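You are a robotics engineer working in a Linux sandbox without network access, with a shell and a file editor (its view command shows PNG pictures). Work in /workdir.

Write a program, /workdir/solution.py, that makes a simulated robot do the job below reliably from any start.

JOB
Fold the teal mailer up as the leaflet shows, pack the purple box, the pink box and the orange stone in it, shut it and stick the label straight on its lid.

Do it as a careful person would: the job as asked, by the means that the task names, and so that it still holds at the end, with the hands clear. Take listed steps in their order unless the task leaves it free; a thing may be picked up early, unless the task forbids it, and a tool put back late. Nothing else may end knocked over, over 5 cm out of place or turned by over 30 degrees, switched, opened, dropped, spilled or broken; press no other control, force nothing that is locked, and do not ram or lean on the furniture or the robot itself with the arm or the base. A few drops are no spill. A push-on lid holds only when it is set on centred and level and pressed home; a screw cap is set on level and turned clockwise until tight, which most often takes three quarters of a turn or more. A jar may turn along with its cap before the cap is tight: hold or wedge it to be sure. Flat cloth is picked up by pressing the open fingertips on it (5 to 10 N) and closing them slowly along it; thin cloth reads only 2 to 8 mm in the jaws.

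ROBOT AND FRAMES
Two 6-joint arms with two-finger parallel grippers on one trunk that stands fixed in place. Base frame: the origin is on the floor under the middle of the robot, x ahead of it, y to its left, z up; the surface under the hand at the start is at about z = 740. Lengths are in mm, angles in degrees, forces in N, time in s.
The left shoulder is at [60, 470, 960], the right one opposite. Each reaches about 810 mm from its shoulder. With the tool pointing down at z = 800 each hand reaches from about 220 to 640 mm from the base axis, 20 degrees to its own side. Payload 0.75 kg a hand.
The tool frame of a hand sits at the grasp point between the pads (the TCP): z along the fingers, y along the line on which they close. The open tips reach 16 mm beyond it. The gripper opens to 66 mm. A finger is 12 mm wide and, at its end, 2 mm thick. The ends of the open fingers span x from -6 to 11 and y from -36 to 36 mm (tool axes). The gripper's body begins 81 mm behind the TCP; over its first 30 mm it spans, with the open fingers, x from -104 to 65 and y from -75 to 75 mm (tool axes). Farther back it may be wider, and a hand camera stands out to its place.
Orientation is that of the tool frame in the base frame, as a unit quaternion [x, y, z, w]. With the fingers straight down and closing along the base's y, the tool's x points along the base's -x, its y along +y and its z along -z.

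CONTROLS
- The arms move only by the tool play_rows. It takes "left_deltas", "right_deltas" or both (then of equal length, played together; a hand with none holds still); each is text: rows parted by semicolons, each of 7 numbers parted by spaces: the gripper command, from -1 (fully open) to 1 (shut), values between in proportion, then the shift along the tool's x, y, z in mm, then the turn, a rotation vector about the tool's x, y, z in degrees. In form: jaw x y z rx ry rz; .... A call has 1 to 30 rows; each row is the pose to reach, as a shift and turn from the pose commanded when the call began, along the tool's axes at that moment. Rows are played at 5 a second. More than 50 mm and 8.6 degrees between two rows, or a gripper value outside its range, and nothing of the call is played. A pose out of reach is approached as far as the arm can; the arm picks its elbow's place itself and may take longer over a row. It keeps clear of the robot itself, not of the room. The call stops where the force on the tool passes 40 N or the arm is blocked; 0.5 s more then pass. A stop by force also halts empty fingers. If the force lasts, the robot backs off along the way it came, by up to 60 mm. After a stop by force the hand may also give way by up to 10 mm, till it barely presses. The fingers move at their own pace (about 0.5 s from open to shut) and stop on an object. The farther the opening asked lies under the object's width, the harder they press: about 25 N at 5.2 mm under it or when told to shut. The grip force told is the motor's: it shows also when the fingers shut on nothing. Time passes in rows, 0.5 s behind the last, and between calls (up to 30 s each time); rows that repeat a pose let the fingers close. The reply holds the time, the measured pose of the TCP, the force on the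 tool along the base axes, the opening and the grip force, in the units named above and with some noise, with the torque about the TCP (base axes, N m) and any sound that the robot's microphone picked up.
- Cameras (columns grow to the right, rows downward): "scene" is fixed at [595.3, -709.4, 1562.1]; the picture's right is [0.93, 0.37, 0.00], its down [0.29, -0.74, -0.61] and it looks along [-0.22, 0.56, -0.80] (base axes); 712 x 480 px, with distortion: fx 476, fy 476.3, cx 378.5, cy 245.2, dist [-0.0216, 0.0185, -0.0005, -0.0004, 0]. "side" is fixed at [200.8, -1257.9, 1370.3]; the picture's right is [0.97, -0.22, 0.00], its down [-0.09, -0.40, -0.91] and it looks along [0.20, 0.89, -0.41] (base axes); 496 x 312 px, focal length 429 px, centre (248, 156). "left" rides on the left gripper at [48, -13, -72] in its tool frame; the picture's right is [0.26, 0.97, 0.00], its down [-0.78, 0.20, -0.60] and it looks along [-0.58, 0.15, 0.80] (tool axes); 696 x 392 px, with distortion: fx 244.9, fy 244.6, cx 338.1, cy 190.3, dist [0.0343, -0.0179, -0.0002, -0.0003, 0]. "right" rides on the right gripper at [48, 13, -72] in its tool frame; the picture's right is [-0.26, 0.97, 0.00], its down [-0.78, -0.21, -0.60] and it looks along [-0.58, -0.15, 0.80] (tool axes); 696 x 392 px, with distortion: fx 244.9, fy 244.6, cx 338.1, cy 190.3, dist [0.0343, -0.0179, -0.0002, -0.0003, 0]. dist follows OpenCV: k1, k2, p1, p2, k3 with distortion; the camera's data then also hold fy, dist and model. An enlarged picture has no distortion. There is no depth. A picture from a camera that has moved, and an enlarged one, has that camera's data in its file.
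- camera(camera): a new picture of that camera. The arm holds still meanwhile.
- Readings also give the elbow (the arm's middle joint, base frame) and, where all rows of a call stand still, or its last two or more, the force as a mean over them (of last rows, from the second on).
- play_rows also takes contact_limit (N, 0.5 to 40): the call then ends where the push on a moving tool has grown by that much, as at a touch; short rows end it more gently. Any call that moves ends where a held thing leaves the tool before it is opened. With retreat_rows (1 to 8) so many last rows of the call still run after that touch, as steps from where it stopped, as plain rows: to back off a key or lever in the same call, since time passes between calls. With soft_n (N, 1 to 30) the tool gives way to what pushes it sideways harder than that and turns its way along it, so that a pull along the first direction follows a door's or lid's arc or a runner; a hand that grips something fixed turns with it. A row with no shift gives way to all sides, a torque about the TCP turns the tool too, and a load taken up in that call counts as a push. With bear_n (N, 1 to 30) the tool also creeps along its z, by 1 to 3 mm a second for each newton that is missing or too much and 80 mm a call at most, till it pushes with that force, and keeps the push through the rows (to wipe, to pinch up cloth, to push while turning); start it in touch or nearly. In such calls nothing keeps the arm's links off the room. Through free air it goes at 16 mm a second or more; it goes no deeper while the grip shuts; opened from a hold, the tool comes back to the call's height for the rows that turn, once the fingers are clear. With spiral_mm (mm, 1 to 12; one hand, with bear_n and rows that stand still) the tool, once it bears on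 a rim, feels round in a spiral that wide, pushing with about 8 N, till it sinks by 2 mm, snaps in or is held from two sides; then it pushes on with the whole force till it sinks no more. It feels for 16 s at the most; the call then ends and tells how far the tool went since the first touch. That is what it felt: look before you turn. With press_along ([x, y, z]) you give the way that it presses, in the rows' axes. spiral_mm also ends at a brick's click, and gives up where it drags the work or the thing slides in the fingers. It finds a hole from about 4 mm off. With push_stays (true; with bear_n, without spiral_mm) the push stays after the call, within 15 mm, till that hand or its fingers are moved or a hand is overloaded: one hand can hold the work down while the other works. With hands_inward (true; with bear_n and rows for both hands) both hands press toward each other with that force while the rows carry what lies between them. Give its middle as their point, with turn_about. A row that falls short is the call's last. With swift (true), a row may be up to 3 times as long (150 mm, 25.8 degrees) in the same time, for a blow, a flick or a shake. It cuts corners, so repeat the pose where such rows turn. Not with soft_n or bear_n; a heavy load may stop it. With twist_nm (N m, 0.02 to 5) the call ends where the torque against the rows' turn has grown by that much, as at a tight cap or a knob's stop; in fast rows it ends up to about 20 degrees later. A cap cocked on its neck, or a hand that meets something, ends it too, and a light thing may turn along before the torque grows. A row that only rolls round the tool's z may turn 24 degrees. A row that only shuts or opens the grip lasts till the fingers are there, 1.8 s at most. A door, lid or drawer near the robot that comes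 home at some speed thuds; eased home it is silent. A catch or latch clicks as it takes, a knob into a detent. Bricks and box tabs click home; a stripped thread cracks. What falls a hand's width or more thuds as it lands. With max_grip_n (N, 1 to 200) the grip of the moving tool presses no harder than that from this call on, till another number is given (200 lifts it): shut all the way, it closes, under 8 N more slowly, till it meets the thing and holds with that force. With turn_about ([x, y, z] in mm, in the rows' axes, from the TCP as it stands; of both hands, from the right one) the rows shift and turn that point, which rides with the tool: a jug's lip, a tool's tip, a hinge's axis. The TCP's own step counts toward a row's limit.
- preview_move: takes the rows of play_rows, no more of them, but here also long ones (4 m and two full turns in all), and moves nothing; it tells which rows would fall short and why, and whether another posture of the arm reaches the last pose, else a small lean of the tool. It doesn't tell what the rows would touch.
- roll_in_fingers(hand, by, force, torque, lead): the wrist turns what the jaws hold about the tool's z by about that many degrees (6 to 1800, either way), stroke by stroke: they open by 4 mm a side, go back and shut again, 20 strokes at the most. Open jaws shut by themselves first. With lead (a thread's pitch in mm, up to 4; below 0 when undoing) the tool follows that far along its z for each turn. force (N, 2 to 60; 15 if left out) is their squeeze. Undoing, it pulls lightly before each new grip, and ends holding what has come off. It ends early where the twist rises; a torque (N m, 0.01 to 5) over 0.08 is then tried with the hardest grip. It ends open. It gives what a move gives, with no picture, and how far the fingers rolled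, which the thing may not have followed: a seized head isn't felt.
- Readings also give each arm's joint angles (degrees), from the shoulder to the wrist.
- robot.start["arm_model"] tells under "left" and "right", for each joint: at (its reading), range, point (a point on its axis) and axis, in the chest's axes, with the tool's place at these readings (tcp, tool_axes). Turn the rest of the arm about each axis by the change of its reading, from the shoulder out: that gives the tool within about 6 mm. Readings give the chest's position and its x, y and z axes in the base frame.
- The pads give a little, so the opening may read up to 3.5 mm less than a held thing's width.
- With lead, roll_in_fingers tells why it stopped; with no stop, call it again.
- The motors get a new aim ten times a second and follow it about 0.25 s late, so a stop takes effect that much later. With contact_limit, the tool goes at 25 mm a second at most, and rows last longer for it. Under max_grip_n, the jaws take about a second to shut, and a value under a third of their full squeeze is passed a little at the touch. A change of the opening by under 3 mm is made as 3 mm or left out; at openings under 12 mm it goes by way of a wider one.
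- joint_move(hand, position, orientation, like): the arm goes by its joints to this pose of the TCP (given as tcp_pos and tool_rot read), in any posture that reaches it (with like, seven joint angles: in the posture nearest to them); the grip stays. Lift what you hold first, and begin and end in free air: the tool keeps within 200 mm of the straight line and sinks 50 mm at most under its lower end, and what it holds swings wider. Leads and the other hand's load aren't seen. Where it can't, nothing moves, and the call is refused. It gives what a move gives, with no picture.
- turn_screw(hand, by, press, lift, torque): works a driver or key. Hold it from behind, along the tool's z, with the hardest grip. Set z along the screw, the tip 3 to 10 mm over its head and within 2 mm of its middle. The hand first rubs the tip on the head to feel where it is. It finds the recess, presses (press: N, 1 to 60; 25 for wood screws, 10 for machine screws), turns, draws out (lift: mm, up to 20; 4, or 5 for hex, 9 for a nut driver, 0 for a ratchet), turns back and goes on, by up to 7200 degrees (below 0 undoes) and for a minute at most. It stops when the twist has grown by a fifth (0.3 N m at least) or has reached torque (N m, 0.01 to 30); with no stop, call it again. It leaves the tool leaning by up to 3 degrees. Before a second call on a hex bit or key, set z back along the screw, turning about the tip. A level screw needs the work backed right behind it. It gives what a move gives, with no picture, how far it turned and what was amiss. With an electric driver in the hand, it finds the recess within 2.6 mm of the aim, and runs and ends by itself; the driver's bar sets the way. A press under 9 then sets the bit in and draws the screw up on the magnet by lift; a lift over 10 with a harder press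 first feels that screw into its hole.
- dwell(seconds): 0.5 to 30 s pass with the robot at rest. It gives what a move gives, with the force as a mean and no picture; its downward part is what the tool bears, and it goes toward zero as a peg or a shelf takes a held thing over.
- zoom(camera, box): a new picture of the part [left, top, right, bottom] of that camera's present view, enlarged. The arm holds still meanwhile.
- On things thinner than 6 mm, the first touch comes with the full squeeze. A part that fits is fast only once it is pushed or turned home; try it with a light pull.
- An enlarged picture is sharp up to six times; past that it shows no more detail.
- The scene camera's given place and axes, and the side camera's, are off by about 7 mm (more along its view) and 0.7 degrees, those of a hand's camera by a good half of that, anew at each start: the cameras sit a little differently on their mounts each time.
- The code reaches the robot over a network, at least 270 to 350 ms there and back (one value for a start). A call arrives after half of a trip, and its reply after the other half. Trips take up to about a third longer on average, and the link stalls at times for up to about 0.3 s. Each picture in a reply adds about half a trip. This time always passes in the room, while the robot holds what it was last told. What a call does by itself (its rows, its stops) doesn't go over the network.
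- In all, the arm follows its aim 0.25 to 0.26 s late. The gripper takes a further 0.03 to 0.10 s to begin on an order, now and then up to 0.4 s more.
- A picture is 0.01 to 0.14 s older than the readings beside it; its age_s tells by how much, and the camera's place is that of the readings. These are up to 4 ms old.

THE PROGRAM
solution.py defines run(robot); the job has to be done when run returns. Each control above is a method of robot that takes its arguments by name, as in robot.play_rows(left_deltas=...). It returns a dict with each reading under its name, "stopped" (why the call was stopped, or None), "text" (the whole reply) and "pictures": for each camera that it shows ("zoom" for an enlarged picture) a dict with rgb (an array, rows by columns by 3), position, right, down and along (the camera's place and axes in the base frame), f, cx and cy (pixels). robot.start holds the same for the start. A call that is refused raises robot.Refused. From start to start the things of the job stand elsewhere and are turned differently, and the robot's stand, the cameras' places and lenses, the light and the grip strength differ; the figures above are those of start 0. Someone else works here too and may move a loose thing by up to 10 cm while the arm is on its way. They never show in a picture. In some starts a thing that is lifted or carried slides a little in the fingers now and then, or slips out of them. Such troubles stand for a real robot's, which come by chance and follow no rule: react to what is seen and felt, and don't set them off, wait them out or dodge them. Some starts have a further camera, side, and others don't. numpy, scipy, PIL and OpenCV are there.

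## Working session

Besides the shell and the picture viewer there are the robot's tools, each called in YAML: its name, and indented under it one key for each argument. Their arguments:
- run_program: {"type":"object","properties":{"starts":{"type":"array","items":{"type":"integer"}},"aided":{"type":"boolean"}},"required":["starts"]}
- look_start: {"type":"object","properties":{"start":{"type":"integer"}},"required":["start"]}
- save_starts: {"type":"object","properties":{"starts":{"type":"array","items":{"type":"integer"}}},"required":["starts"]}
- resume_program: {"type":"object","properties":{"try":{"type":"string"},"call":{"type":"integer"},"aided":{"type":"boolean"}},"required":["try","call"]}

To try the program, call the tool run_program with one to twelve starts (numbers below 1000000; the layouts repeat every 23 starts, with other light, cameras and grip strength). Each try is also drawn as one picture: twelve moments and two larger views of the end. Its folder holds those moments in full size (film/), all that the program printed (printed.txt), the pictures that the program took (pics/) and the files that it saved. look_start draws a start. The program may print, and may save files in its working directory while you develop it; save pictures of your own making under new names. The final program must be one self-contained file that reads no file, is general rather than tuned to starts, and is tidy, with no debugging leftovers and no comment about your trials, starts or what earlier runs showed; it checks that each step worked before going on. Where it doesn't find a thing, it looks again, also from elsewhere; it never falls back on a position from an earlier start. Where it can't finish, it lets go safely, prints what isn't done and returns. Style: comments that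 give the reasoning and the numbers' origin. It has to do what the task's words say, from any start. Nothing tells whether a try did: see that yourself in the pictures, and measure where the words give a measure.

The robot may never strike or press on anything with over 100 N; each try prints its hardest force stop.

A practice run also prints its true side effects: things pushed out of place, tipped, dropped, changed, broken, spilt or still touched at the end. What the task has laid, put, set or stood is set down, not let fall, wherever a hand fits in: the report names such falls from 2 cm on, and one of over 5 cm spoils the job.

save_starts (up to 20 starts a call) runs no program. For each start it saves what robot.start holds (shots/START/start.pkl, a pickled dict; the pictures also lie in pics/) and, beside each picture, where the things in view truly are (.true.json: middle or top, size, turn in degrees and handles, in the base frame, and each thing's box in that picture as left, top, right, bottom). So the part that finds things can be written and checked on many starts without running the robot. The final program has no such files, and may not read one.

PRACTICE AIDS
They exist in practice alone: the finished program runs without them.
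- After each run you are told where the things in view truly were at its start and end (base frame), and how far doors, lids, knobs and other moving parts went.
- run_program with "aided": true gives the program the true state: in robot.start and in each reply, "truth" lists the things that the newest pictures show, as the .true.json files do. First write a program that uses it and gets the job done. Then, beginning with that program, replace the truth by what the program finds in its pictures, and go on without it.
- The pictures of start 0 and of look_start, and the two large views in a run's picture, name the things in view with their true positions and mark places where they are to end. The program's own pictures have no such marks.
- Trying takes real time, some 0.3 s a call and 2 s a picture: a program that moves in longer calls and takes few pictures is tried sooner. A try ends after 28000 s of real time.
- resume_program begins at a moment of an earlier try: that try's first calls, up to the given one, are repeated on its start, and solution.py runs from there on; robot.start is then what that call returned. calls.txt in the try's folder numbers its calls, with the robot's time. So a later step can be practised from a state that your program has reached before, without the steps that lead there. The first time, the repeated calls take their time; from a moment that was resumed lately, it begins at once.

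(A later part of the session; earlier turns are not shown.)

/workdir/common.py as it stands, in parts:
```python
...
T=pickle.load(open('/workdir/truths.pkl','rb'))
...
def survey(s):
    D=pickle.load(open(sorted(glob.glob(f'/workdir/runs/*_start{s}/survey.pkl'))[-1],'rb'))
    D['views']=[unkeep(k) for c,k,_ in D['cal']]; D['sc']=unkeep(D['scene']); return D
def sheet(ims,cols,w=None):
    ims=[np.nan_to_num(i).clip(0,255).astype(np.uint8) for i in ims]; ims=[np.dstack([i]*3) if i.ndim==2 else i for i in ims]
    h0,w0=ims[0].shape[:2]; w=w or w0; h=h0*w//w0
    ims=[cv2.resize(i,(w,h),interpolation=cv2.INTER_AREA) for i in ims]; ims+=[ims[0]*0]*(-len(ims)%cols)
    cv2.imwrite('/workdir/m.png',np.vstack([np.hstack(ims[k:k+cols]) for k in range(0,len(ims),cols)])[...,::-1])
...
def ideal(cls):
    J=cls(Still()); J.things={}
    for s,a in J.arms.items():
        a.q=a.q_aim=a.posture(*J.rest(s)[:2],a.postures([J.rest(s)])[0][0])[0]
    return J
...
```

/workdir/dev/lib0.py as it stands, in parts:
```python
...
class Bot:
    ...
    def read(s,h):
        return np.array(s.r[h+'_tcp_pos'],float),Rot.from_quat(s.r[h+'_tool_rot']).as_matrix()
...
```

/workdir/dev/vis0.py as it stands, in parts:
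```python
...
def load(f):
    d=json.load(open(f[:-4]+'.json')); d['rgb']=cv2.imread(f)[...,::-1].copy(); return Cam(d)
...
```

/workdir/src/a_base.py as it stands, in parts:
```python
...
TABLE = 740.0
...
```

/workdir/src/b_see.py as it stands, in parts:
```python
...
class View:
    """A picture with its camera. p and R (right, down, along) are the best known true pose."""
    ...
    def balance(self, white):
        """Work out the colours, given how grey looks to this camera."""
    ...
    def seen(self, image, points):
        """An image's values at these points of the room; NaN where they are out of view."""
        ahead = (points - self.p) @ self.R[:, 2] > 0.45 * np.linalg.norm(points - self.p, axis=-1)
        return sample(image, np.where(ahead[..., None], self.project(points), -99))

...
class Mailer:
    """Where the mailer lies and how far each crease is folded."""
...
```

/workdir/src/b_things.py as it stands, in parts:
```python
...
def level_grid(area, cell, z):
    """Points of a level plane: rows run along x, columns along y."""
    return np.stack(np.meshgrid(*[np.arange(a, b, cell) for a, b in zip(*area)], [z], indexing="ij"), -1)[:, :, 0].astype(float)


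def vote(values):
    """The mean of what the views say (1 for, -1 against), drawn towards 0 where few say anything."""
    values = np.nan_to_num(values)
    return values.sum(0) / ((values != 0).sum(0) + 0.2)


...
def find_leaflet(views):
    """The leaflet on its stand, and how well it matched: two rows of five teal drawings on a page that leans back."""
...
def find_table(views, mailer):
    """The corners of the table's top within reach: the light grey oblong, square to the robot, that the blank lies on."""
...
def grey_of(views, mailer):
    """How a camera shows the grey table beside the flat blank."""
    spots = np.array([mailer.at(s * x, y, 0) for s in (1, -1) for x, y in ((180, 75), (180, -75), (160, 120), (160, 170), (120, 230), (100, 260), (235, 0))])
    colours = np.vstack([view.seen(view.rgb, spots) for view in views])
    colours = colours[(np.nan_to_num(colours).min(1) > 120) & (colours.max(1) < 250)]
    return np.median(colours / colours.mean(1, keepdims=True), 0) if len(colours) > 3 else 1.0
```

```bash
cd /workdir; cat src/g_pack.py src/h_lid.py src/i_label.py; cat src/z_dev.py; cat common.py build.py dry.py L
```

```text
# ---------------------------------------------------------------- packing

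MIDDLE = vec(385, 0, TABLE)

# The three do not fit side by side with room for fingers, so the long box goes across the other two.
# All stay clear of the walls, where the lid's wings and flap come down.
# name: X and Y in the mailer, the height of what it lies on, the turn of its long side, the grip in N.
BERTHS = {"orange stone": (-28, 4, CARD, 90, 20), "pink box": (37, 4, CARD, 90, 10), "purple box": (3, 4, CARD + 18, 0, 10)}


class Packer(Folder):
    def berth(self, name):
        x, y, z, turn, _ = BERTHS[name]
        return Thing(self.mailer.at(x, y, z + GOODS[name][2] / 2), self.mailer.yaw + turn, GOODS[name])

    def carry_ways(self, thing, berth):
        """Ways to take a thing across its width and lay it in its berth, tipped a little away from the lid if need be."""
        length, width, height = thing.size
        for slant, lean, roll, along in itertools.product((0, -10, 10, -20, 20, -30, 30), (0, -8, 8), (0, 180), (0, -0.2, 0.2)):
            grip = leaning(vec(0, 1, 0), lean, slant, roll)
            spot = vec(along * length, 0, 5.5 + low_corner(grip, width / 2) - height / 2)
            for spare, end, tip in itertools.product((26, 14), (0, 180), (0, 14)):
                take = (thing.middle + thing.axes @ spot, thing.axes @ grip, jaw_for(width + spare))
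                Q = turned(self.mailer.axes[:, 0] * tip) @ berth.axes @ about_z(end)
                lay = (berth.middle + UP * (np.abs(Q[2]) @ thing.size - height) / 2 + Q @ spot, Q @ grip, jaw_for(width + 6))
                cost = abs(slant) / 8 + 2.5 * abs(lean) + 25 * abs(along) + (26 - spare) / 3 + tip / 3
                yield cost, [raised(take, 70), take, backed(lay, 78), lay]

    def room_round(self, name, thing):
        """The gap, seen from above, between a thing at this place and all else."""
        points = np.vstack([other.solid.points for n, other in self.things.items() if n != name] + [card_points(self.mailer)])
        return min(thing.gap(points), thing.solid.points[:, 0].min() - 175)

    def shove_ways(self, name):
        """Ways to push a thing out of a tight spot with two fingertips, towards the middle of the table."""
        thing = self.things[name]
        for k, s, distance in itertools.product((0, 1), (1, -1), range(40, 200, 30)):
            way = s * thing.axes[:, k]
            rooms = [self.room_round(name, Thing(thing.middle + way * d, thing.yaw, thing.size)) for d in range(10, distance + 1, 10)]
            gain = np.linalg.norm(thing.middle - MIDDLE) - np.linalg.norm(thing.middle + way * distance - MIDDLE)
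            if gain > -15 and min(rooms) > min(0, self.room_round(name, thing) - 4):
                for slant, lean, roll in itertools.product((0, -15, 15, -30, 30), (0, -8, 8), (0, 90, 180, 270)):
                    R = leaning(cross(UP, way), lean, slant, roll)
                    start = thing.middle - way * (thing.size[k] / 2 + 14) + UP * (5 + low_corner(R, 10) - thing.size[2] / 2)
                    stations = [(start + shift, R, SHUT if roll % 180 else jaw_for(16)) for shift in (70 * UP, 0, way * (distance + 9), way * distance, way * distance + 70 * UP)]
                    yield abs(slant) / 8 + abs(lean) / 2 + distance / 10 - gain / 5 - 2 * min(rooms[-1], 60), stations

    def either(self, options, touched):
        """The hand that has the cheaper way, and that way."""
        options = list(options)
        plans = {side: self.best(side, options, self.around(side, touched, others=[]), 10) for side in SIDES}
        side = min(plans, key=lambda side: plans[side][0])
        return side, plans[side][1]

    def shove(self, name):
        side, stations = self.either(self.shove_ways(name), [name])
        if stations is None:
            raise GiveUp(f"the hands have no room at the {name}")
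        self.make_room(side, *stations)
        self.travel(side, stations[0])
        self.go(side, stations[1:], step=12, free=False)
        thing = self.things[name]
        self.things[name] = Thing(thing.middle + stations[3][0] - stations[1][0], thing.yaw, thing.size)
        log('shove', stations[3][0] - stations[1][0])

    def pack(self, name):
        side, stations = self.either(self.carry_ways(self.things[name], self.berth(name)), [name])
        if stations is None:
            return self.shove(name)
        above, take, over, lay = stations
        arm, thing = self.arms[side], self.things.pop(name)
        log(name, side, brief(self, side, [over, lay]))
        self.make_room(side, above, over)
        self.travel(side, above)
        self.go(side, [raised(take, 24)], settle=1)
        self.go(side, [take], step=8)
        self.go(side, [take[:2] + (SHUT,)] * 6, max_grip_n=BERTHS[name][4])
        self.note(side, "grip", True)
        self.load = block((thing.middle - take[0]) @ take[1], take[1].T @ thing.axes, thing.size)
        self.go(side, [raised(take[:2] + (SHUT,), 70)], step=15)
        self.note(side, "lifted", True)
        self.travel(side, over[:2] + (SHUT,))
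        self.go(side, [backed(lay, 25, SHUT)], step=15, settle=1)
        self.note(side, "over", True)
        self.go(side, [lay[:2], arm.pushing(lay[:2], -2 * UP)], step=6, free=False)
        self.note(side, "down")
        self.load = None
        self.go(side, [lay] * 3 + [over], step=15, max_grip_n=200)
        self.things[name] = self.berth(name)
        self.park(side)
        return True


# ---------------------------------------------------------------- the lid

def touching(mailer, name, spot, R, jaw=SHUT):
    """The station at which the fingers, with their tips over this spot, just touch the panel's outer face."""
    Q, t = mailer.frames()[name]
    finger = FINGER.points + (0, 16.5 * (1 - jaw), 0)
    local = np.vstack([finger, finger * (1, -1, 1)]) @ R.T @ Q + (*spot, 0)
    depth = local[inside(PANELS[name][3], local[:, :2]), 2].max()
    return t + Q @ vec(*spot, -CARD / 2 - depth), R, jaw


class Closer(Packer):
    def lid_ways(self, mailer, tag):
        """Ways to take the upright lid from above, just under the flap's crease."""
        Q = mailer.frames()["lid"][0]
        for x, slant, roll in itertools.product((20, 45), (0, 15, 30), (0, 180)):
            R = turned(Q[:, 2] * slant * -TAGS[tag]) @ tool_axes(-Q[:, 1], Q[:, 2]) @ about_z(roll)
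            station = (mailer.on("lid", TAGS[tag] * x, 200), R, jaw_for(40))
            yield slant / 8 + x / 10, [backed(station, 85), station]

    def wing_ways(self, mailer, tag, peak):
        """Ways to push a wing round with the shut fingers, from behind the upright lid."""
        s, name = TAGS[tag], "wing " + tag
        for lean, slant, roll in itertools.product((25, 40), (15, 30, 45), range(0, 360, 45)):
            arc = [touching(mailer.folded({name: a}), name, (s * 120, 176), leaning(-mailer.axes[:, 1], np.interp(a, [0, 100], [5, lean]), -s * slant, roll))
                   for a in np.linspace(mailer.angles[name] - 20, peak, 16)]
            yield 0, [raised(arc[0], 50)] + arc

    def fold_wing(self, side, peak):
        """One hand holds the lid while the other folds a wing."""
        tag, holder = TAG_OF[side], other_side(side)
        name = "wing " + tag
        cost, work, hold = self.pair(side, self.wing_ways(self.mailer, tag, peak), [name], list(self.lid_ways(self.mailer, TAG_OF[holder])),
                                     ["lid", "flap"], swung(self.mailer, name, peak))
        if work is None:
            raise GiveUp(f"the hands have no room to fold the {name}")
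        self.report(side, cost, work, hold)
        above, *arc = work
        self.make_room(side, above)
        self.travel(side, above)
        self.take_hold(holder, *hold)
        self.bear_down(holder, 4)
        self.go(side, arc[:1], step=15)
        self.go(side, arc[1:], step=10, free=False)
        self.note(side, "peak", True)
        rest = rest_after(peak)
        back = arc[:int(len(arc) * (rest + 5) / (peak + 20)) - 1:-1]
        self.go(side, back + [backed(back[-1], 50)], step=15)
        self.mailer = self.mailer.folded({name: rest})
        self.let_go(holder, 85)

    def steady_ways(self, mailer, tag):
        """Ways to press the box on the table by the outer edge of a side wall."""
        s = TAGS[tag]
        for lean, roll in itertools.product((20, 30, 40), (0, 180)):
            station = (mailer.at(s * 91, -10, 62.5), leaning(s * mailer.axes[:, 0], lean, 0, roll), SHUT)
            yield abs(lean - 30) / 5, [raised(station, 50), station]

    def flap_ways(self, mailer, tag):
        """Ways to pinch the flap and bend it forward. The lid is left where it stands."""
        Q = mailer.frames()["flap"][0]
        for x, slant, roll, peak in itertools.product((10, 30), (0, 15, 30), (0, 180), (100, 90, 80)):
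            R = turned(Q[:, 2] * slant * -TAGS[tag]) @ tool_axes(-Q[:, 1], Q[:, 2]) @ about_z(roll)
            grip = (mailer.on("flap", TAGS[tag] * x, 228), R, jaw_for(40))
            arc = [carried(grip, "flap", mailer, mailer.folded({"flap": a})) for a in np.linspace(mailer.angles["flap"], peak, 9)[1:]]
            yield slant / 8 + (100 - peak), [backed(grip, 60), grip] + arc

    def steadied(self, side, ways, purpose):
        """Plan work on the lid, bring the hand to its start, and have the other hand press the box down."""
        tag = TAG_OF[other_side(side)]
        wall = [f"{name} {tag}" for name in ("outer", "top", "inner", "front ear", "back ear", "wing")]
        cost, work, hold = self.pair(side, ways(self.mailer, TAG_OF[side]), branch("lid"), list(self.steady_ways(self.mailer, tag)), wall, [self.mailer])
        if work is None:
            why(self, side, ways(self.mailer, TAG_OF[side]), self.around(side, branch("lid"), others=[]))
            raise GiveUp(f"the hands have no room to {purpose}")
        self.report(side, cost, work, hold)
        self.make_room(side, work[0])
        self.travel(side, work[0])
        self.press(other_side(side), hold)
        return work

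    def fold_flap(self, side):
        above, grip, *arc = self.steadied(side, self.flap_ways, "fold the flap")
        self.take_hold(side, above, grip)
        self.go(side, arc, turn=5, free=False)
        self.note(side, "peak", True); probe(self, "lid", "flap")
        self.go(side, arc[-2:3:-1], turn=5, free=False)
        self.let_go(side)
        self.mailer = self.mailer.folded({"flap": rest_after(np.linalg.norm(turn_of(arc[-1][1] @ grip[1].T)))})
        self.lift_off(other_side(side))

    def shut_ways(self, mailer, tag):
        """The near finger bends the flap down and in, so that it passes inside the front wall; the far one takes the lid home."""
        s, rear = TAGS[tag], mailer.axes[:, 1]
        for x, slant, roll in itertools.product((10, 30), (0, 15, 30), (0, 180)):
            def tips(lid, flap):
                shape = mailer.folded({"lid": lid, "flap": flap})
                return shape.on("flap", s * x, np.interp(lid, [15, 50, 64, 73], [252, 244, 243, 233]), -CARD / 2), shape.on("lid", s * x, 181, -CARD / 2)

            def station(near, far):
                across = unit(far - near)
                R = turned(across * s * slant) @ tool_axes(cross(across, mailer.axes[:, 0]), across) @ about_z(roll)
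                return (near + far) / 2 - R[:, 2] * 5 * sind(slant), R, jaw_for(np.linalg.norm(far - near))

            span = 66 * unit(rear + 0.3 * UP)
            stations = [station(tips(*a)[0], tips(*a)[0] + span) for a in ((0, mailer.angles["flap"] - 12), (4, 60), (14, 75), (28, 88), (40, 98))]
            stations += [station(*tips(*a)) for a in ((48, 108), (50, 118), (58, 118), (66, 114), (73, 104))]
            stations += [station(tips(lid, 90)[1] - opening * (rear * cosd(lean) + UP * sind(lean)), tips(lid, 90)[1])
                         for lid, opening, lean in ((81, 44, 12), (90, 50, 8))]
            yield slant / 8, [raised(stations[0], 35)] + stations

    def shut(self, side):
        arm = self.arms[side]
        above, *path = self.steadied(side, self.shut_ways, "shut the lid")
        self.go(side, path[:1], step=15)
        for part in (path[1:7], path[7:9], path[9:10], path[10:11], path[11:]):
            self.go(side, part, step=5, turn=3, glide=True, free=False)
            self.note(side, "shut", True); probe(self, "lid", "flap")
        self.go(side, [arm.pushing(path[-1], -8 * UP)], step=4, free=False)
        self.note(side, "home", True); probe(self, "lid", "flap")
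        self.go(side, [path[-1], raised(path[-1], 70)], step=10, free=False)
        self.mailer = self.mailer.folded({"lid": 90, "flap": 90})
        self.lift_off(other_side(side))


# ---------------------------------------------------------------- the label

TAB = 38                 # its free edge bends up about a line this far in
LID = 59.6               # the shut lid's face above the table
STUCK_AT = 18            # the label's middle along the lid, a little to the right as in the leaflet


def label_station(middle, axes, corner, bend, skew, roll, opening=0.0, depth=0.0):
    """The hand at a front corner of the flat label, with that corner bent up into the plane of the pads.

    The fingers lie in that plane, turned by skew from straight ahead. Open jaws have their lower finger under the flat corner."""
    plane = axes @ turned(vec(-bend, 0, 0))
    under = max(0.0, TAB * sind(bend) + 5 - opening / 2) if opening else 0.0
    tip = middle + axes @ vec(corner * 39, TAB - LABEL[1] / 2, 0) + plane @ vec(0, 16 - TAB + depth, -under)
    return tip, plane @ about_z(-skew) @ tool_axes(vec(0, 1, 0), UP) @ about_z(roll), jaw_for(opening)


class Labeller(Closer):
    def label_ways(self, label):
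        """Ways to peel the label off by a corner, which alone frees it, and to lay it on the lid."""
        feeder, lid = (vec(*label.middle[:2], FEED), label.axes), (self.mailer.at(STUCK_AT, 0, LID + 1), self.mailer.axes)
        for corner, skew, roll, take, lay in itertools.product((1, -1), (-15, 0, 15, 30, 45, 60, 75), (0, 180), (20, 30, 40, 50, 60), (30, 40, 50)):
            hold = (corner, take, -corner * skew, roll)
            opening, depth = min(66, 2 * TAB * sind(take) + 14), TAB * (1 - cosd(take))
            laid = label_station(*lid, corner, lay, -corner * skew, roll)
            yield (take + lay + abs(skew - 15)) / 10, [label_station(*feeder, *hold, opening, depth - 45), label_station(*feeder, *hold, opening, depth),
                                                       label_station(*feeder, *hold), raised(label_station(*feeder, *hold), 90),
                                                       raised(laid, 100), laid, backed(laid, 40, jaw_for(20))]

    def tack_ways(self, side, x, y):
        """Ways to press the shut fingers on this spot of the lid."""
        home = unit((self.arms[side].points[1] - self.mailer.at(x, y, 0)) * (1, 1, 0))
        for heading, lean, roll in itertools.product((0, -40, 40, -80, 80), (10, 25, 40), (0, 90, -90)):
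< truncated lines 254-299 >
...or k,x in v.items()}
    if type(v) in (list,tuple): return type(v)(_unpack(x) for x in v)
    return v
def save(job, name):
    d = {k: _pack(v) for k, v in job.__dict__.items() if k not in ('robot', 'reply')}
    pickle.dump(d, open(f'ck_{name}.pkl', 'wb')); log('CHECKPOINT', name, 'call', job.n)
def restore(cls, robot, path):
    d = _unpack(pickle.load(open('/workdir/runs/' + path, 'rb'))); job = cls.__new__(cls); job.__dict__.update(d); job.robot = robot; job.reply = robot.start
    for s, a in d['arms'].items():
        if isinstance(a,dict): job.arms[s] = Arm.__new__(Arm); job.arms[s].extra_lead = np.zeros((2, 6)); job.arms[s].__dict__.update(a)
    if isinstance(d['mailer'],dict): job.mailer = Mailer(0, 0, 0); job.mailer.__dict__.update(d['mailer'])
    return job
def angles(job, tag=''):
    T = job.truth; m = T.get('teal mailer')
    log(job.n, tag, 'T:', m['centre'], m['yaw'], m['tilt'], {k.replace('left ', 'L').replace('right ', 'R').replace(' wall', ''): round(t['now']) for k, t in T.items() if 'now' in t and t['n'] == job.n and abs(t['now']-job.__dict__.setdefault('told',{}).get(k,0)) > 1.5})
    job.__dict__.setdefault('told',{}).update({k:t['now'] for k,t in T.items() if 'now' in t and t['n']==job.n and abs(t['now']-job.told.get(k,0))>1.5})
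def snap(job, tag='', side=None, centre=None, size=200):
    if side: v = job.look(side)
    else:
        if not hasattr(job, 'scene0'): w = job.look('scene'); job.scene0 = (w.p, w.R, w.f, w.centre)
        p, R, f, c = job.scene0; q = ((job.mailer.at(0, 20, 40) if centre is None else centre) - p) @ R; u = q[:2] / q[2] * f + c; h = size * f[0] / q[2]
        v = job.look('scene', [max(0, u[0] - h), max(0, u[1] - h * .7), min(712, u[0] + h), min(480, u[1] + h * .7)])
    os.makedirs('s', exist_ok=True); cv2.imwrite(f's/{job.n:04d}_{tag}.png', v.rgb[..., ::-1])
    if hasattr(job, 'truth'): angles(job, tag)
    return v
def state(job, side, tag=''):
    a = job.arms[side]; t, R = a.tip()
    log(job.n, tag, side[0], 'tip', job.mailer.local(t), 'lag', job.mailer.axes.T @ (t - a.aim()[0]), 'F', job.mailer.axes.T @ a.force, 'q', a.q.round(), 'o', a.opening)
def H(J, z, y): return J.mailer.axes @ tool_axes(z, y)
def F(J, p, R, which=0, o=0): return (J.mailer.at(*p) - which * o / 2 * R[:, 1], R, jaw_for(o))
def retruth(J):
    m=J.truth['teal mailer']; J.mailer.x,J.mailer.y=m['centre'][:2]; J.mailer.yaw=m['yaw']
def pick(J,side,p,z,y):
    """of the two rolls, the one with the wrist nearest its middle"""
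    a=J.arms[side]; best=None
    for s in (1,-1):
        R=H(J,z,s*np.array(y,float)); q,m=a.posture(J.mailer.at(*p),R,a.q)
        c=m*50+abs(q[5])
        if best is None or c<best[0]: best=(c,R)
    return best[1]

def face(J,z,x):
    z=unit(z); return H(J,z,cross(z,np.array(x,float)))

def note(J,side,tag,pic=False):
    a=J.arms[side]; t,R=a.tip(); m=J.mailer
    A,B=sorted((m.local(t+s*R[:,1]*a.opening/2) for s in (1,-1)),key=lambda p:-np.hypot(*p[:2])); o=J.arms['left' if side=='right' else 'right']
    log(J.n,tag,'A',A,'B',B,'aimz',round(a.aim()[0][2]-740,1),'F',m.axes.T@a.force,'o',a.opening,J.reply.get(side+'_gripper_force'),'other',round(np.linalg.norm(o.force)))
    if pic: snap(J,tag,side)
Folder.note=note
def peer(J,side,eye,target,roll,q0):
    a=J.arms[side]; al=unit(target-eye)
    r=unit(cross(al,UP)); C=np.column_stack([r,cross(al,r),al])@about_z(roll); R=C@a.lens_axes.T
    tip=eye-R@a.lens+R@TIP; q,m=a.posture(tip+UP*100,R,np.array(q0,float)); assert m<2
    J.play({side:[(a.q_aim+(q-a.q_aim)*f,-1) for f in np.linspace(0,1,30)[1:]]}); J.go(side,[(tip,R)],settle=1)
def closeup(J,side,point,size,tag):
    a=J.arms[side]; p,R=a.camera_pose(a.q); q=(point-p)@R; u=q[:2]/q[2]*245+(338,190); h=size*245/q[2]
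    h=min(h,340); u=np.clip(u,(h,h*.56),(696-h,392-h*.56)); v=J.look(side,[u[0]-h,u[1]-h*.56,u[0]+h,u[1]+h*.56]); os.makedirs('s',exist_ok=True)
    im=v.rgb[..., ::-1]
    if v.R[2,1]>0: im=im[::-1,::-1]
    cv2.imwrite(f's/{J.n:04d}_{tag}.png',im); angles(J,tag)
TN={'front':'front wall','back':'back wall','lid':'lid','flap':'tuck flap'}
for t,w in (('L','left'),('R','right')):
    TN.update({f'front ear {t}':f'{w} front ear',f'back ear {t}':f'{w} back ear',f'outer {t}':f'{w} outer wall',f'top {t}':f'{w} wall top',f'inner {t}':f'{w} inner wall',f'wing {t}':f'{w} lid wing'})
def see(J,tag,side=None,**need):
    snap(J,tag,side)
    if 'DRY' in globals(): return
    retruth(J)
    for k,v in TN.items():
        if v in J.truth and 'now' in J.truth[v] and J.truth[v]['n']==J.n: J.mailer.angles[k]=J.truth[v]['now']
    for k,v in need.items(): assert J.mailer.angles[k.replace('_',' ')]>v,k
def brief(J,side,st):
    q,room=J.arms[side].postures(st); R=J.mailer.axes.T@st[min(1,len(st)-1)][1]
    return f"{side[0]} room {room.min():.0f} at {J.mailer.local(st[min(1,len(st)-1)][0]).round()} z {R[:,2].round(2).tolist()} x {R[:,0].round(1).tolist()}"
def report(J,side,cost,work,hold): log('   plan',round(cost,1),brief(J,side,work),'|',brief(J,other_side(side),hold))
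Hands.report=report
_choose=Hands.choose
def _logged(self,side,options,around,purpose):
    st=_choose(self,side,options,around,purpose); log('   plan',purpose,brief(self,side,st),'gap',round(min(around.clearance(s) for s in some(st))),'n',len(st)); return st
Hands.choose=_logged
def true_things(J,layout):
    T=pickle.load(open('/workdir/truths.pkl','rb'))[layout]; l=T['label']; c=vec(*l['centre'])+about_z(l['yaw'])[:,1]*37
    J.things={'feeder':Thing((*c[:2],778),l['yaw'],(120,118,76)),'label':Thing((*l['centre'][:2],812),l['yaw'],(100,92,8))}
    for n,size in GOODS.items():
        t=getattr(J,'truth',{}).get(n,T[n]); J.things[n]=Thing(t['centre'],t['yaw']+90*(n=='orange stone'),size)
def why(J,side,options,around,top=12):
    a=J.arms[side]; rows=[]
    for k,(c,st) in enumerate(options):
        q,room=a.postures(st); gaps=[]
        for s in st:
            palm,f=hand_points(s); h=np.vstack([palm,f])
            g={'table':palm[:,2].min()-743,'plate':plate_distance(h),'card':hand_distance(s,around.points),'thing':min([t.distance(h).min() for t in around.things]+[99]),'hand':min([min(hand_distance(o,h),hand_distance(s,np.vstack(hand_points(o))))-4 for o in around.others]+[99])}
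            gaps.append(g)
        w={n:(round(min(g[n] for g in gaps)),int(np.argmin([g[n] for g in gaps]))) for n in gaps[0] if min(g[n] for g in gaps)<20}
        R=J.mailer.axes.T@st[-1][1]
        rows.append((-min([room.min()]+[v[0] for v in w.values()]),k,f"c {c:.0f} room {room.min():.0f}@{room.argmin()} q {q[room.argmin()].round()} z {R[:,2].round(2).tolist()} x {R[:,0].round(1).tolist()} {w}"))
    for r in sorted(rows)[:top]: log(r[1],r[2])
_choose2=Hands.choose
def _why(self,side,options,around,purpose):
    options=list(options)
    try: return _choose2(self,side,options,around,purpose)
    except GiveUp: why(self,side,options,around); raise
Hands.choose=_why

def show(J,*names):
    log('    ',{n:(round(J.truth[TN[n]]['now'],1) if J.truth[TN[n]]['n']==J.n else '-') for n in names if TN[n] in J.truth})
def probe(J,*names):
    """zoom on each panel until the truth lists it"""
    got={}
    if 'DRY' in globals(): return
    for n in names:
        if n in got: continue
        c=PANELS[n][3].mean(0); w=J.mailer.on(n,*c)
        p,R,f,cc=J.scene0; q=(w-p)@R; u=q[:2]/q[2]*f+cc
        J.look('scene',[u[0]-14,u[1]-10,u[0]+14,u[1]+10])
        got.update({k:round(J.truth[TN[k]]['now'],1) for k in names if TN[k] in J.truth and J.truth[TN[k]]['n']==J.n}); got.setdefault(n,'-')
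    log('    ',got); J.mailer.angles.update({k:v for k,v in got.items() if v!='-'})
def noted(J,hand=()):
    def note(side,t,pic=False):
        Folder.note(J,side,t)
        if pic: snap(J,t,side if t in hand else None,centre=J.mailer.at(0,20,70))
    J.note=note
_save=save
def save(J,name):
    n=J.__dict__.pop('note',None); _save(J,name)
    if n: J.note=n
def resumed(cls,robot,path,free=SIDES,hand=()):
    J=restore(cls,robot,path); J.loud=1; noted(J,hand)
    for s,a in J.arms.items():
        if 'DRY' in globals(): continue
        a.take(robot.start)
        if s in free: J.anchor(s)
    return J
def lab(J,tag,c,size=130,side=None):
    snap(J,tag,side,centre=c,size=size)
    t=J.truth.get('label')
    if t and not side: log('    label',J.mailer.local(t['centre']),t['yaw'],t['tilt'],t['foot_top_z'],J.truth.get('teal mailer',{}).get('centre'))

def keep(v): return {k:getattr(v,k) for k in ('rgb','p','R','f','centre','dist')}
def unkeep(d):
    v=View(dict(rgb=d['rgb'],position=d['p'],right=d['R'][:,0],down=d['R'][:,1],along=d['R'][:,2],f=d['f'][0],fy=d['f'][1],cx=d['centre'][0]+.5,cy=d['centre'][1]+.5,dist=d['dist'])); return v
import pickle,sys,glob,os,subprocess,time
subprocess.run('python3 build.py',shell=True,cwd='/workdir')
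exec(open('/workdir/solution.py').read())
np.set_printoptions(precision=1,suppress=True,linewidth=200)
T=pickle.load(open('/workdir/truths.pkl','rb'))
def unkeep(d): return View(dict(rgb=d['rgb'],position=d['p'],right=d['R'][:,0],down=d['R'][:,1],along=d['R'][:,2],f=d['f'][0],fy=d['f'][1],cx=d['centre'][0]+.5,cy=d['centre'][1]+.5,dist=d['dist']))
def survey(s):
    D=pickle.load(open(sorted(glob.glob(f'/workdir/runs/*_start{s}/survey.pkl'))[-1],'rb'))
    D['views']=[unkeep(k) for c,k,_ in D['cal']]; D['sc']=unkeep(D['scene']); return D
def sheet(ims,cols,w=None):
    ims=[np.nan_to_num(i).clip(0,255).astype(np.uint8) for i in ims]; ims=[np.dstack([i]*3) if i.ndim==2 else i for i in ims]
    h0,w0=ims[0].shape[:2]; w=w or w0; h=h0*w//w0
    ims=[cv2.resize(i,(w,h),interpolation=cv2.INTER_AREA) for i in ims]; ims+=[ims[0]*0]*(-len(ims)%cols)
    cv2.imwrite('/workdir/m.png',np.vstack([np.hstack(ims[k:k+cols]) for k in range(0,len(ims),cols)])[...,::-1])
def log(*a): print(*a)
class Still:
    Refused=RuntimeError; start=pickle.load(open('/workdir/shots/22/start.pkl','rb'))
def ideal(cls):
    J=cls(Still()); J.things={}
    for s,a in J.arms.items():
        a.q=a.q_aim=a.posture(*J.rest(s)[:2],a.postures([J.rest(s)])[0][0])[0]
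    return J
def steps(J,m):
    """cost of each step of the sequence at this pose"""
    out={}
    def fold(name,peak):
        ways=J.ear_ways if 'front ear' in name else J.sweep_ways; wall=name!='front'; best=np.inf
        for side in SIDES:
            helps=J.pinch_ways(other_side(side),J.mailer,'front') if wall else J.press_ways(other_side(side),J.mailer)
            best=min(best,J.pair(side,ways(J.mailer,name,peak),branch(name),list(helps),('front',)*wall,swung(J.mailer,name,peak))[0])
        out[name]=best; J.mailer=J.mailer.folded({name:rest_after(peak)})
    J.mailer=m
    out['rake']=min(J.best(s,J.rake_ways(m,'front'),J.around(s,others=[]))[0] for s in SIDES)
    J.mailer=m.folded({'front':15}); fold('front',142)
    for n,p in (('front ear L',160),('front ear R',160),('back ear L',164),('back ear R',164),('outer L',82),('outer R',82)): fold(n,p)
    flat=J.mailer; res={}
    for first in SIDES:
        J.mailer=flat; side=first; total=0
        for k in range(4):
            c,st=J.best(side,J.raise_ways(J.mailer,TAG_OF[side]),J.around(side,branch('back'),others=[]))
            total+=c
            if st is None: break
            J.mailer=J.mailer.folded({'back':J.mailer.angles['back']+turn_of(st[-1][1]@st[1][1].T)@m.axes[:,0]})
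            if J.mailer.angles['back']>86: break
            side=other_side(side)
        else: total=np.inf
        res[first]=total,k
    out['raiseL'],out['raiseR']=res['left'][0],res['right'][0]
    J.mailer=flat.folded({'back':89})
    for side,tag in (('left','L'),('right','R')):
        touched=branch('outer '+tag)+['front ear '+tag,'back ear '+tag,'front']
        for sw in (60,0): out[f'roll{tag}{sw}']=J.best(side,J.roll_ways(J.mailer,tag,sw),J.around(side,touched,others=[]))[0]
    J.mailer=J.mailer.folded({'front':88,**{f'{n} {t}':90 for t in 'LR' for n in ('front ear','back ear','outer','top','inner')}})
    for side,tag in (('left','L'),('right','R')):
        touched=branch('outer '+tag)+['front ear '+tag,'back ear '+tag]
        out['seat'+tag]=J.best(side,J.seat_ways(J.mailer,tag),J.around(side,touched,others=[]))[0]+J.best(side,J.wall_ways(J.mailer,tag),J.around(side,touched,others=[]))[0]
    for side,tag in (('right','R'),('left','L')):
        n='wing '+tag
        out[n]=J.pair(side,J.wing_ways(J.mailer,tag,172),[n],list(J.lid_ways(J.mailer,TAG_OF[other_side(side)])),['lid','flap'],swung(J.mailer,n,172))[0]
        J.mailer=J.mailer.folded({n:92})
    for ways,n in ((J.flap_ways,'flap'),(J.shut_ways,'shut')):
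        best=np.inf
        for side in SIDES:
            tag=TAG_OF[other_side(side)]; wall=[f"{name} {tag}" for name in ("outer","top","inner","front ear","back ear","wing")]
            best=min(best,J.pair(side,ways(J.mailer,TAG_OF[side]),branch('lid'),list(J.steady_ways(J.mailer,tag)),wall,[J.mailer])[0])
        out[n]=best; J.mailer=J.mailer.folded({'flap':52})
    return out
def row(out): return ' '.join(f"{'--' if np.isinf(v) else int(v):>4}" for v in out.values())
import sys,glob
src=''.join(open(f).read() for f in sorted(glob.glob('/workdir/src/[a-y]_*.py')))
if len(sys.argv)>1: src+=open('/workdir/src/z_dev.py').read()+'\n'+open(sys.argv[1]).read()
compile(src,'solution.py','exec'); open('/workdir/solution.py','w').write(src)
"""dry run of solution.py on an ideal robot (no physics): catches crashes and reach problems"""
import runpy,pickle,sys,os,numpy as np,shutil
from scipy.spatial.transform import Rotation
shutil.rmtree('/tmp/dry',ignore_errors=True); os.makedirs('/tmp/dry'); os.chdir('/tmp/dry')
G=runpy.run_path('/workdir/solution.py'); G=G['run'].__globals__
START=pickle.load(open('/workdir/shots/%s/start.pkl'%(sys.argv[1] if len(sys.argv)>1 else 22),'rb'))
class Fake:
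    Refused=RuntimeError; start=START; dry=True
jobs=[]
def call(self,name,**k):
    self.n=getattr(self,'n',0)+1; r=dict(START,stopped=None,text=''); r.pop('truth',None)
    if name in('camera','zoom'): r['pictures']=dict(r['pictures'],zoom=r['pictures'][k['camera']])
    for t in ('left_deltas','right_deltas'):
        if t in k:
            rows=np.array([[float(v) for v in x.split()] for x in k[t].split(';')]); assert len(rows)<=30
            self.rows=getattr(self,'rows',0)+len(rows)
    self.reply=r; return r
G['Rig'].call=call
send=G['Rig'].send
def send2(self,rows,options):
    ok=send(self,rows,options)
    for s in rows:
        a=self.arms[s]; a.q=a.q_aim.copy(); a.way=np.zeros(6); a.tcp,a.tcp_axes=a.chain(a.q)[:2]; a.opening=max(33*(1-a.jaw),2.4)
    return ok
G['Rig'].send=send2
G['angles']=lambda *a,**k:None
G['DRY']=True
G['calibrate']=lambda arms,m,S,seats:(m,[])
try: G['run'](Fake()); print('dry run ok')
finally:
    if '-v' in sys.argv: print(open('log.txt').read())
#!/bin/bash
# last run: log + montage of snaps
d=$(ls -d /workdir/runs/* | tail -1); echo $d; cat $d/log.txt | cut -c1-${W:-330}; tail -5 $d/printed.txt
ls $d/s/*.png >/dev/null 2>&1 && python3 /workdir/mont.py ${1:-4} ${2:-400} $d/s/*.png
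```

```bash
cd /workdir; sed -n 28,60p src/i_label.py; sed -n 1,26p src/z_dev.py; cat x.py; cat t43.py; cat lay.py; ls dev; cat mont.py
```

```text
            yield (take + lay + abs(skew - 15)) / 10, [label_station(*feeder, *hold, opening, depth - 45), label_station(*feeder, *hold, opening, depth),
                                                       label_station(*feeder, *hold), raised(label_station(*feeder, *hold), 90),
                                                       raised(laid, 100), laid, backed(laid, 40, jaw_for(20))]

    def tack_ways(self, side, x, y):
        """Ways to press the shut fingers on this spot of the lid."""
        home = unit((self.arms[side].points[1] - self.mailer.at(x, y, 0)) * (1, 1, 0))
        for heading, lean, roll in itertools.product((0, -40, 40, -80, 80), (10, 25, 40), (0, 90, -90)):
            station = (self.mailer.at(x, y, LID + 1), leaning(about_z(heading) @ home, lean, 0, roll), SHUT)
            yield lean / 8 + abs(heading) / 40, [raised(station, 60), station]

    def smooth_ways(self, side):
        """Ways to dab the whole label, from the middle outwards. Wiping would drag the light box along."""
        spots = sorted(itertools.product((-41, -21, 0, 21, 41), (-33, 0, 33)), key=lambda spot: (abs(spot[1]), abs(spot[0])))
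        for cost, (_, (_, R, _)) in self.tack_ways(side, STUCK_AT, 0):
            dabs = [(self.mailer.at(STUCK_AT + x, y, LID + 1), R, SHUT) for x, y in spots]
            yield cost + 40 * (1 + R[2, 2]), [raised(dabs[0], 60)] + dabs

    def smooth(self, side):
        above, *dabs = self.choose(side, self.smooth_ways(side), self.around(side, PANELS), "press the label on")
        self.make_room(side, above)
        self.travel(side, above)
        for dab in dabs:
            pressed = self.arms[side].pushing(dab, -12 * UP)
            self.go(side, [raised(dab, 8), dab, pressed, pressed, pressed], step=8, free=False)
            self.note(side, "dab")
            self.go(side, [dab, raised(dab, 8)], step=8, free=False)
        self.go(side, [raised(dab, 70)])

# ---------------------------------------------------------------- development only
import pickle, os, time, traceback
np.set_printoptions(precision=1, suppress=True, linewidth=220)
LOG = open('log.txt', 'a', buffering=1)
def log(*a): print(*a, file=LOG)
_call = Rig.call
def _counted(self, name, **k):
    r = _call(self, name, **k)
    self.n = getattr(self, 'n', 0) + 1
    odd=[l for l in r['text'].split('\n') if l.strip() and not l.startswith(('left_', 'right_', 'chest', 't:')) and 'allow a turn' not in l]
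    if odd and name not in ('camera','zoom') and (r.get('stopped') or any(w in r['text'] for w in ('out of reach','micro','sound','click','thud','heard')) or getattr(self,'loud',0)): log('  !', self.n, odd, {k:v for k,v in r.items() if 'sound' in k or 'hear' in k})
    if 'truth' in r:
        self.truth = getattr(self, 'truth', {})
        for t in r['truth']: self.truth[t['name'].replace('teal mailer ', '')] = dict(t, n=self.n)
    return r
Rig.call = _counted
def _pack(v):
    if type(v).__name__ in globals() and isinstance(globals()[type(v).__name__],type) and type(v).__module__==_pack.__module__: return ('__obj',type(v).__name__,_pack(v.__dict__))
    if isinstance(v,dict): return {k:_pack(x) for k,x in v.items()}
    if type(v) in (list,tuple): return type(v)(_pack(x) for x in v)
    return v
def _unpack(v):
    if type(v) is tuple and len(v)==3 and isinstance(v[0],str) and v[0]=='__obj':
        o=globals()[v[1]].__new__(globals()[v[1]]); o.__dict__.update(_unpack(v[2])); return o
    if isinstance(v,dict): return {k:_unpack(x) for k,x in v.items()}
def run(robot):
    t0=time.time()
    J=Labeller(robot); D={}
    J.move(left=[J.rest('left')],right=[J.rest('right')])
    v=J.look('scene'); D['scene']=keep(v)
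    J.mailer,share=find_blank([v]); log('blank',J.mailer.x,J.mailer.y,J.mailer.yaw,share)
    S,seats=[],{}
    look=J.look; D['cal']=[]
    def rec(c,box=None):
        v=look(c,box); a=J.arms.get(c); D['cal'].append((c,keep(v),a and (a.q.copy(),a.way.copy()))); return v
    J.look=rec
    for side in SIDES:
        J.calibrate_arm(side,S,seats)
        for y in (120,420): J.peer(side,vec(370,y*J.arms[side].sign,TABLE),420)
        J.park(side); J.look(side)
    del J.look
    for c,k,(q,way) in D['cal']: k['p'],k['R']=J.arms[c].camera_pose(q,way=way)
    m=J.mailer; D['mailer']=(m.x,m.y,m.yaw); D['truth']=getattr(J,'truth',None); log('cal',D['mailer'],len(S),time.time()-t0)
    pickle.dump(D,open('survey.pkl','wb')); save(J,'cal')
keepall={}
exec(open('common.py').read())
for s in range(23,35):
    D=survey(s); m=Mailer(*D['mailer']); V=D['views']; t0=time.time()
    tm=D['truth']['teal mailer']; M=Mailer(*tm['centre'][:2],tm['yaw'])
    for vs in (V[:10],V[10:]):
        w=grey_of(vs,m)
        for v in vs: v.balance(w)
    b,sc=find_blank([D['sc']]); line=f"{s} blank {sc:.2f} {b.x-M.x:.0f},{b.y-M.y:.0f}"
    for n in ['label']:
        th,sc=find_label(V,find_table(V,m)) if n=='label' else find_goods(V,n)
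        t=T[s%23][n]; e=m.local(th.middle)-M.local(t['centre'])
        line+=f" | {n[:4]} {sc:.2f} {e[0]:.0f},{e[1]:.0f},{wrap(th.yaw-m.yaw+M.yaw-t['yaw']-90*(n=='orange stone'),360 if n=='label' else 180):.0f}"
        if n=='label':
            for k in (17,18):
                th,sc=find_label([V[k]],region(vec(*t['centre']),120)); e=m.local(th.middle)-M.local(t['centre'])
                if sc>0.2: line+=f" ({sc:.2f} {e[0]:.0f},{e[1]:.0f})"
    t1=time.time()
    lf,sc=find_leaflet(V); f,yaw=lf.middle,lf.yaw; t=D['truth'].get('mailer leaflet')
    line+=f" | leaf {sc:.2f} {f[:2].round()} {yaw}"+(f" e {f[:2]-t['centre'][:2]}" if t else '')
    t2=time.time()
    a,b=find_table(V,m); print(line,'| table',a,b[1],f'{t1-t0:.1f} {t2-t1:.1f}')
    keepall[s%23]=(lf.middle,lf.yaw,a,b)
pickle.dump(keepall,open('rooms.pkl','wb'))
import json,glob
def truth(s):
    T={}
    for f in glob.glob(f'/workdir/shots/{s}/pics/*.true.json'):
        for t in json.load(open(f))['things']: T[t['name']]=t
    return T
if __name__=='__main__':
  for s in range(23):
    T=truth(s); 
    print(s,*[f"{n[:4]}({T[n]['centre'][0]:.0f},{T[n]['centre'][1]:.0f},{T[n]['yaw']:.0f})" if n in T else n[:4]+'?' for n in ('teal mailer','purple box','pink box','orange stone','label')], 'side' if glob.glob(f'shots/{s}/pics/*side.png') else '')
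__pycache__
kin0.py
lib0.py
vis0.py
import sys,cv2,numpy as np,glob
# mont.py cols width files...
cols=int(sys.argv[1]); w=int(sys.argv[2]); fs=sys.argv[3:]
ims=[]
for f in fs:
    i=cv2.imread(f); i=cv2.resize(i,(w,int(i.shape[0]*w/i.shape[1])),interpolation=cv2.INTER_AREA)
    cv2.putText(i,f.split('/')[-1][:-4],(3,14),0,.5,(0,255,255),1); ims.append(i)
rows=[]
for k in range(0,len(ims),cols):
    r=ims[k:k+cols]; h=max(i.shape[0] for i in r)
    r=[np.pad(i,((0,h-i.shape[0]),(0,0),(0,0))) for i in r]+[np.zeros((h,w,3),np.uint8)]*(cols-len(r))
    rows.append(np.hstack(r))
cv2.imwrite('/workdir/m.png',np.vstack(rows))
```

```bash
cd /workdir; python3 lay.py
```

```text
0 teal(381,49,-98) purp(580,199,20) pink(355,-234,34) oran(581,-182,150) labe(453,-355,-90) side
1 teal(351,30,-58) purp(395,362,-48) pink(281,-380,-35) oran(314,-218,92) labe(472,-249,-108) side
2 teal(399,59,-20) purp(297,378,162) pink(260,-95,17) oran(294,-320,62) labe(442,-296,-88) side
3 teal(376,25,-98) purp(508,326,2) pink(448,-295,95) oran(545,-173,-21) labe(529,-357,-110) side
4 teal(301,-17,-107) purp(244,231,1) pink(230,-417,86) oran(429,-262,146) labe(331,-420,-68) side
5 teal(394,-1,12) purp(337,313,18) pink(319,-443,2) oran(356,-308,-178) labe(438,-372,-74) side
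6 teal(424,191,-52) purp(380,442,-11) pink(350,-108,-104) oran(436,-104,-16) labe(427,-298,-99) side
7 teal(303,18,-108) purp(400,328,-10) pink(293,-352,-120) oran(288,-235,48) labe(408,-267,-109) side
8 teal(323,133,-91) purp(458,416,160) pink(297,-286,-3) oran(535,-92,90) labe(421,-211,-90) side
9 teal(437,146,69) purp(372,387,77) pink(305,-273,-58) oran(419,-168,-131) labe(422,-352,-85) side
10 teal(344,-70,-93) purp(391,240,153) pink(262,-416,25) oran(324,-319,-69) labe(447,-293,-100) side
11 teal(446,136,117) purp(401,390,118) pink(369,-229,36) oran(436,-375,-9) labe(542,-172,-80) side
12 teal(325,-34,-79) purp(369,262,164) pink(334,-389,-89) oran(340,-503,-156) labe(474,-346,-102) side
13 teal(348,19,-62) purp(394,367,179) pink(472,-389,47) oran(338,-230,-71) labe(494,-239,-88) side
14 teal(290,113,-97) purp(358,374,8) pink(250,-313,132) oran(405,-95,164) labe(346,-230,-98) side
15 teal(362,59,-66) purp(357,342,98) pink(302,-375,-5) oran(325,-241,-36) labe(490,-303,-64) side
16 teal(411,126,-68) purp(503,397,-157) pink(421,-117,-25) oran(579,-117,106) labe(515,-282,-84) side
17 teal(343,92,-67) purp(541,377,-80) pink(330,-287,38) oran(330,-158,5) labe(493,-103,-88) side
18 teal(358,-63,-100) purp(313,223,40) pink(338,-461,-130) oran(319,-571,-67) labe(430,-477,-97) side
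19 teal(365,91,-89) purp(353,401,27) pink(457,-286,51) oran(309,-181,44) labe(477,-117,-101) side
20 teal(345,138,52) purp(347,383,129) pink(371,-79,-77) oran(351,-309,-117) labe(443,-279,-85) side
21 teal(319,-85,-80) purp(374,215,131) pink(237,-374,144) oran(352,-450,-17) labe(455,-327,-90) side
22 teal(352,-22,-92) purp(481,242,-166) pink(259,-388,-93) oran(404,-512,-100) labe(342,-363,-90) side
```

```bash
cd /workdir; cat > t50.py <<'E'
exec(open('common.py').read())
R=pickle.load(open('rooms.pkl','rb'))
J=ideal(Hands); print(J.arms['left'].limits.T)
for s in range(23):
    S=pickle.load(open(f'shots/{s}/start.pkl','rb')); V=[View(p) for k,p in S['pictures'].items() if k in('scene','side')]
    t=T[s]['teal mailer']; m=Mailer(*t['centre'][:2],t['yaw'])
    for v in V: v.balance(grey_of([v],m))
    lf,sc=find_leaflet(V); l=T[s].get('mailer leaflet')
    try: a,b=find_table(V,m)
    except Exception as e: a=b=None
    print(s,round(sc,2),lf.middle[:2],lf.yaw,l and (l['centre'],l['yaw']),a,b and b[1] if 0 else b,R.get(s) and (R[s][0][:2],R[s][2],R[s][3][1]))
E
python3 t50.py 2>&1 | grep -v Warn
```

```text
  return fnb._ureduce(a,
[[-172. -101.    5. -172. -102. -172.]
 [ 172.   67.  175.  172.  123.  172.]]
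0 0.57 [ 756. -304.] -90 None [ 286. -531.] [800.  53.] (array([ 743.9, -320.9]), array([ 278. , -551.2]), np.float64(44.752402775467864))
1 0.54 [ 728. -232.] -90 None [ 238. -486.] [800. 478.] (array([ 715.9, -240.9]), array([ 238. , -491.7]), np.float64(448.2580942444838))
2 0.47 [ 664. -260.] -90 None [ 182. -465.] [800. 439.] (array([ 675.9, -264.9]), array([ 190. , -481.7]), np.float64(458.33343331407366))
3 0.51 [ 772. -304.] -90 None [ 282. -539.] [800. 401.] (array([ 768., -304.]), array([ 282. , -545.5]), np.float64(402.5183535010397))
4 0.54 [ 595.9 -383.1] -92 ([601.0, -383.0, 873.0], -89.0) [ 190. -577.] [800. 899.] (array([ 595.9, -380.9]), array([ 182. , -591.2]), np.float64(348.7606694211294))
5 0.53 [ 656. -364.] -90 None [ 186. -589.] [800. 343.] (array([ 667.9, -360.9]), array([ 190. , -591.8]), np.float64(348.23096025452065))
6 0.55 [ 715.9 -163.1] -92 None [ 282. -417.] [800. 203.] (array([ 723.9, -184.9]), array([ 290. , -441.5]), np.float64(198.45152598522614))
7 0.46 [ 647.8 -270.1] -94 None [ 198. -494.] [800. 438.] (array([ 660., -260.]), array([ 190. , -491.7]), np.float64(452.3143967417295))
8 0.41 [ 723.9 -211.1] -92 None [ 242. -403.] [800. 517.] (array([ 707.8, -225.9]), array([ 234. , -446.2]), np.float64(497.80271169612297))
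9 0.57 [ 703.9 -255.1] -92 None [ 238. -494.] [800. 454.] (array([ 695.8, -261.9]), array([ 234. , -484.5]), np.float64(455.5409676891939))
10 0.43 [ 663.9 -380.9] -88 None [ 178. -602.] [800. 318.] (array([ 664., -380.]), array([ 182. , -590.4]), np.float64(349.60329404184176))
11 0.63 [ 772. -276.] -90 None [ 170. -492.] [800. 896.] (array([ 763.9, -288.9]), array([ 286. , -495.2]), np.float64(448.79252679681804))
12 0.55 [ 692. -384.] -90 None [ 222. -582.] [800. 898.] None
13 0.46 [ 715.8 -278.1] -94 None [ 226. -477.] [800. 463.] None
14 0.54 [ 616. -216.] -90 None [ 198. -443.] [800. 897.] None
15 0.46 [ 715.9 -260.9] -88 None [ 234. -481.] [800. 403.] None
16 0.5 [ 763.8 -221.9] -86 None [ 274. -402.] [800. 186.] None
17 0.5 [ 700. -168.] -90 None [ 346. -412.] [800. 548.] None
18 0.49 [ 696. -408.] -90 None [ 222. -627.] [800. 329.] None
19 0.55 [ 716. -216.] -90 None [ 238. -445.] [800. 491.] None
20 0.32 [ 803.8 -117.9] -86 None [ 178. -410.] [800. 466.] None
21 0.57 [ 660. -396.] -90 None [ 190. -609.] [800. 315.] None
22 0.51 [ 660. -328.] -90 None [ 190. -602.] [800. 898.] None
```

```bash
cd /workdir; cat > t51.py <<'E'
exec(open('common.py').read())
ims=[]
for s in (23,29,34,31):
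    D=survey(s); m=Mailer(*D['mailer']); V=D['views']
    for vs in (V[:10],V[10:]):
        w=grey_of(vs,m)
        for v in vs: v.balance(w)
    P=level_grid(((100,-800),(900,800)),3,TABLE)
    W=[V[k] for k in (7,8,9,17,18,19)]
    rgb=np.nanmedian([np.where(v.seen(v.blind*1.0,P)[...,None]>0.1,np.nan,v.seen(v.rgb,P)) for v in W],0)
    g=vote([v.seen(np.where((np.abs(v.hue).max(2) < 0.07) | (v.teal > 0.13), 1.0, -1.0) * ~v.blind, P) for v in V])
    ims+=[rgb[::-1,::-1],(g[::-1,::-1]+1)*127]
sheet(ims,2,533)
E
python3 t51.py 2>&1 | grep -v Warn
```

```text
  rgb=np.nanmedian([np.where(v.seen(v.blind*1.0,P)[...,None]>0.1,np.nan,v.seen(v.rgb,P)) for v in W],0)
```

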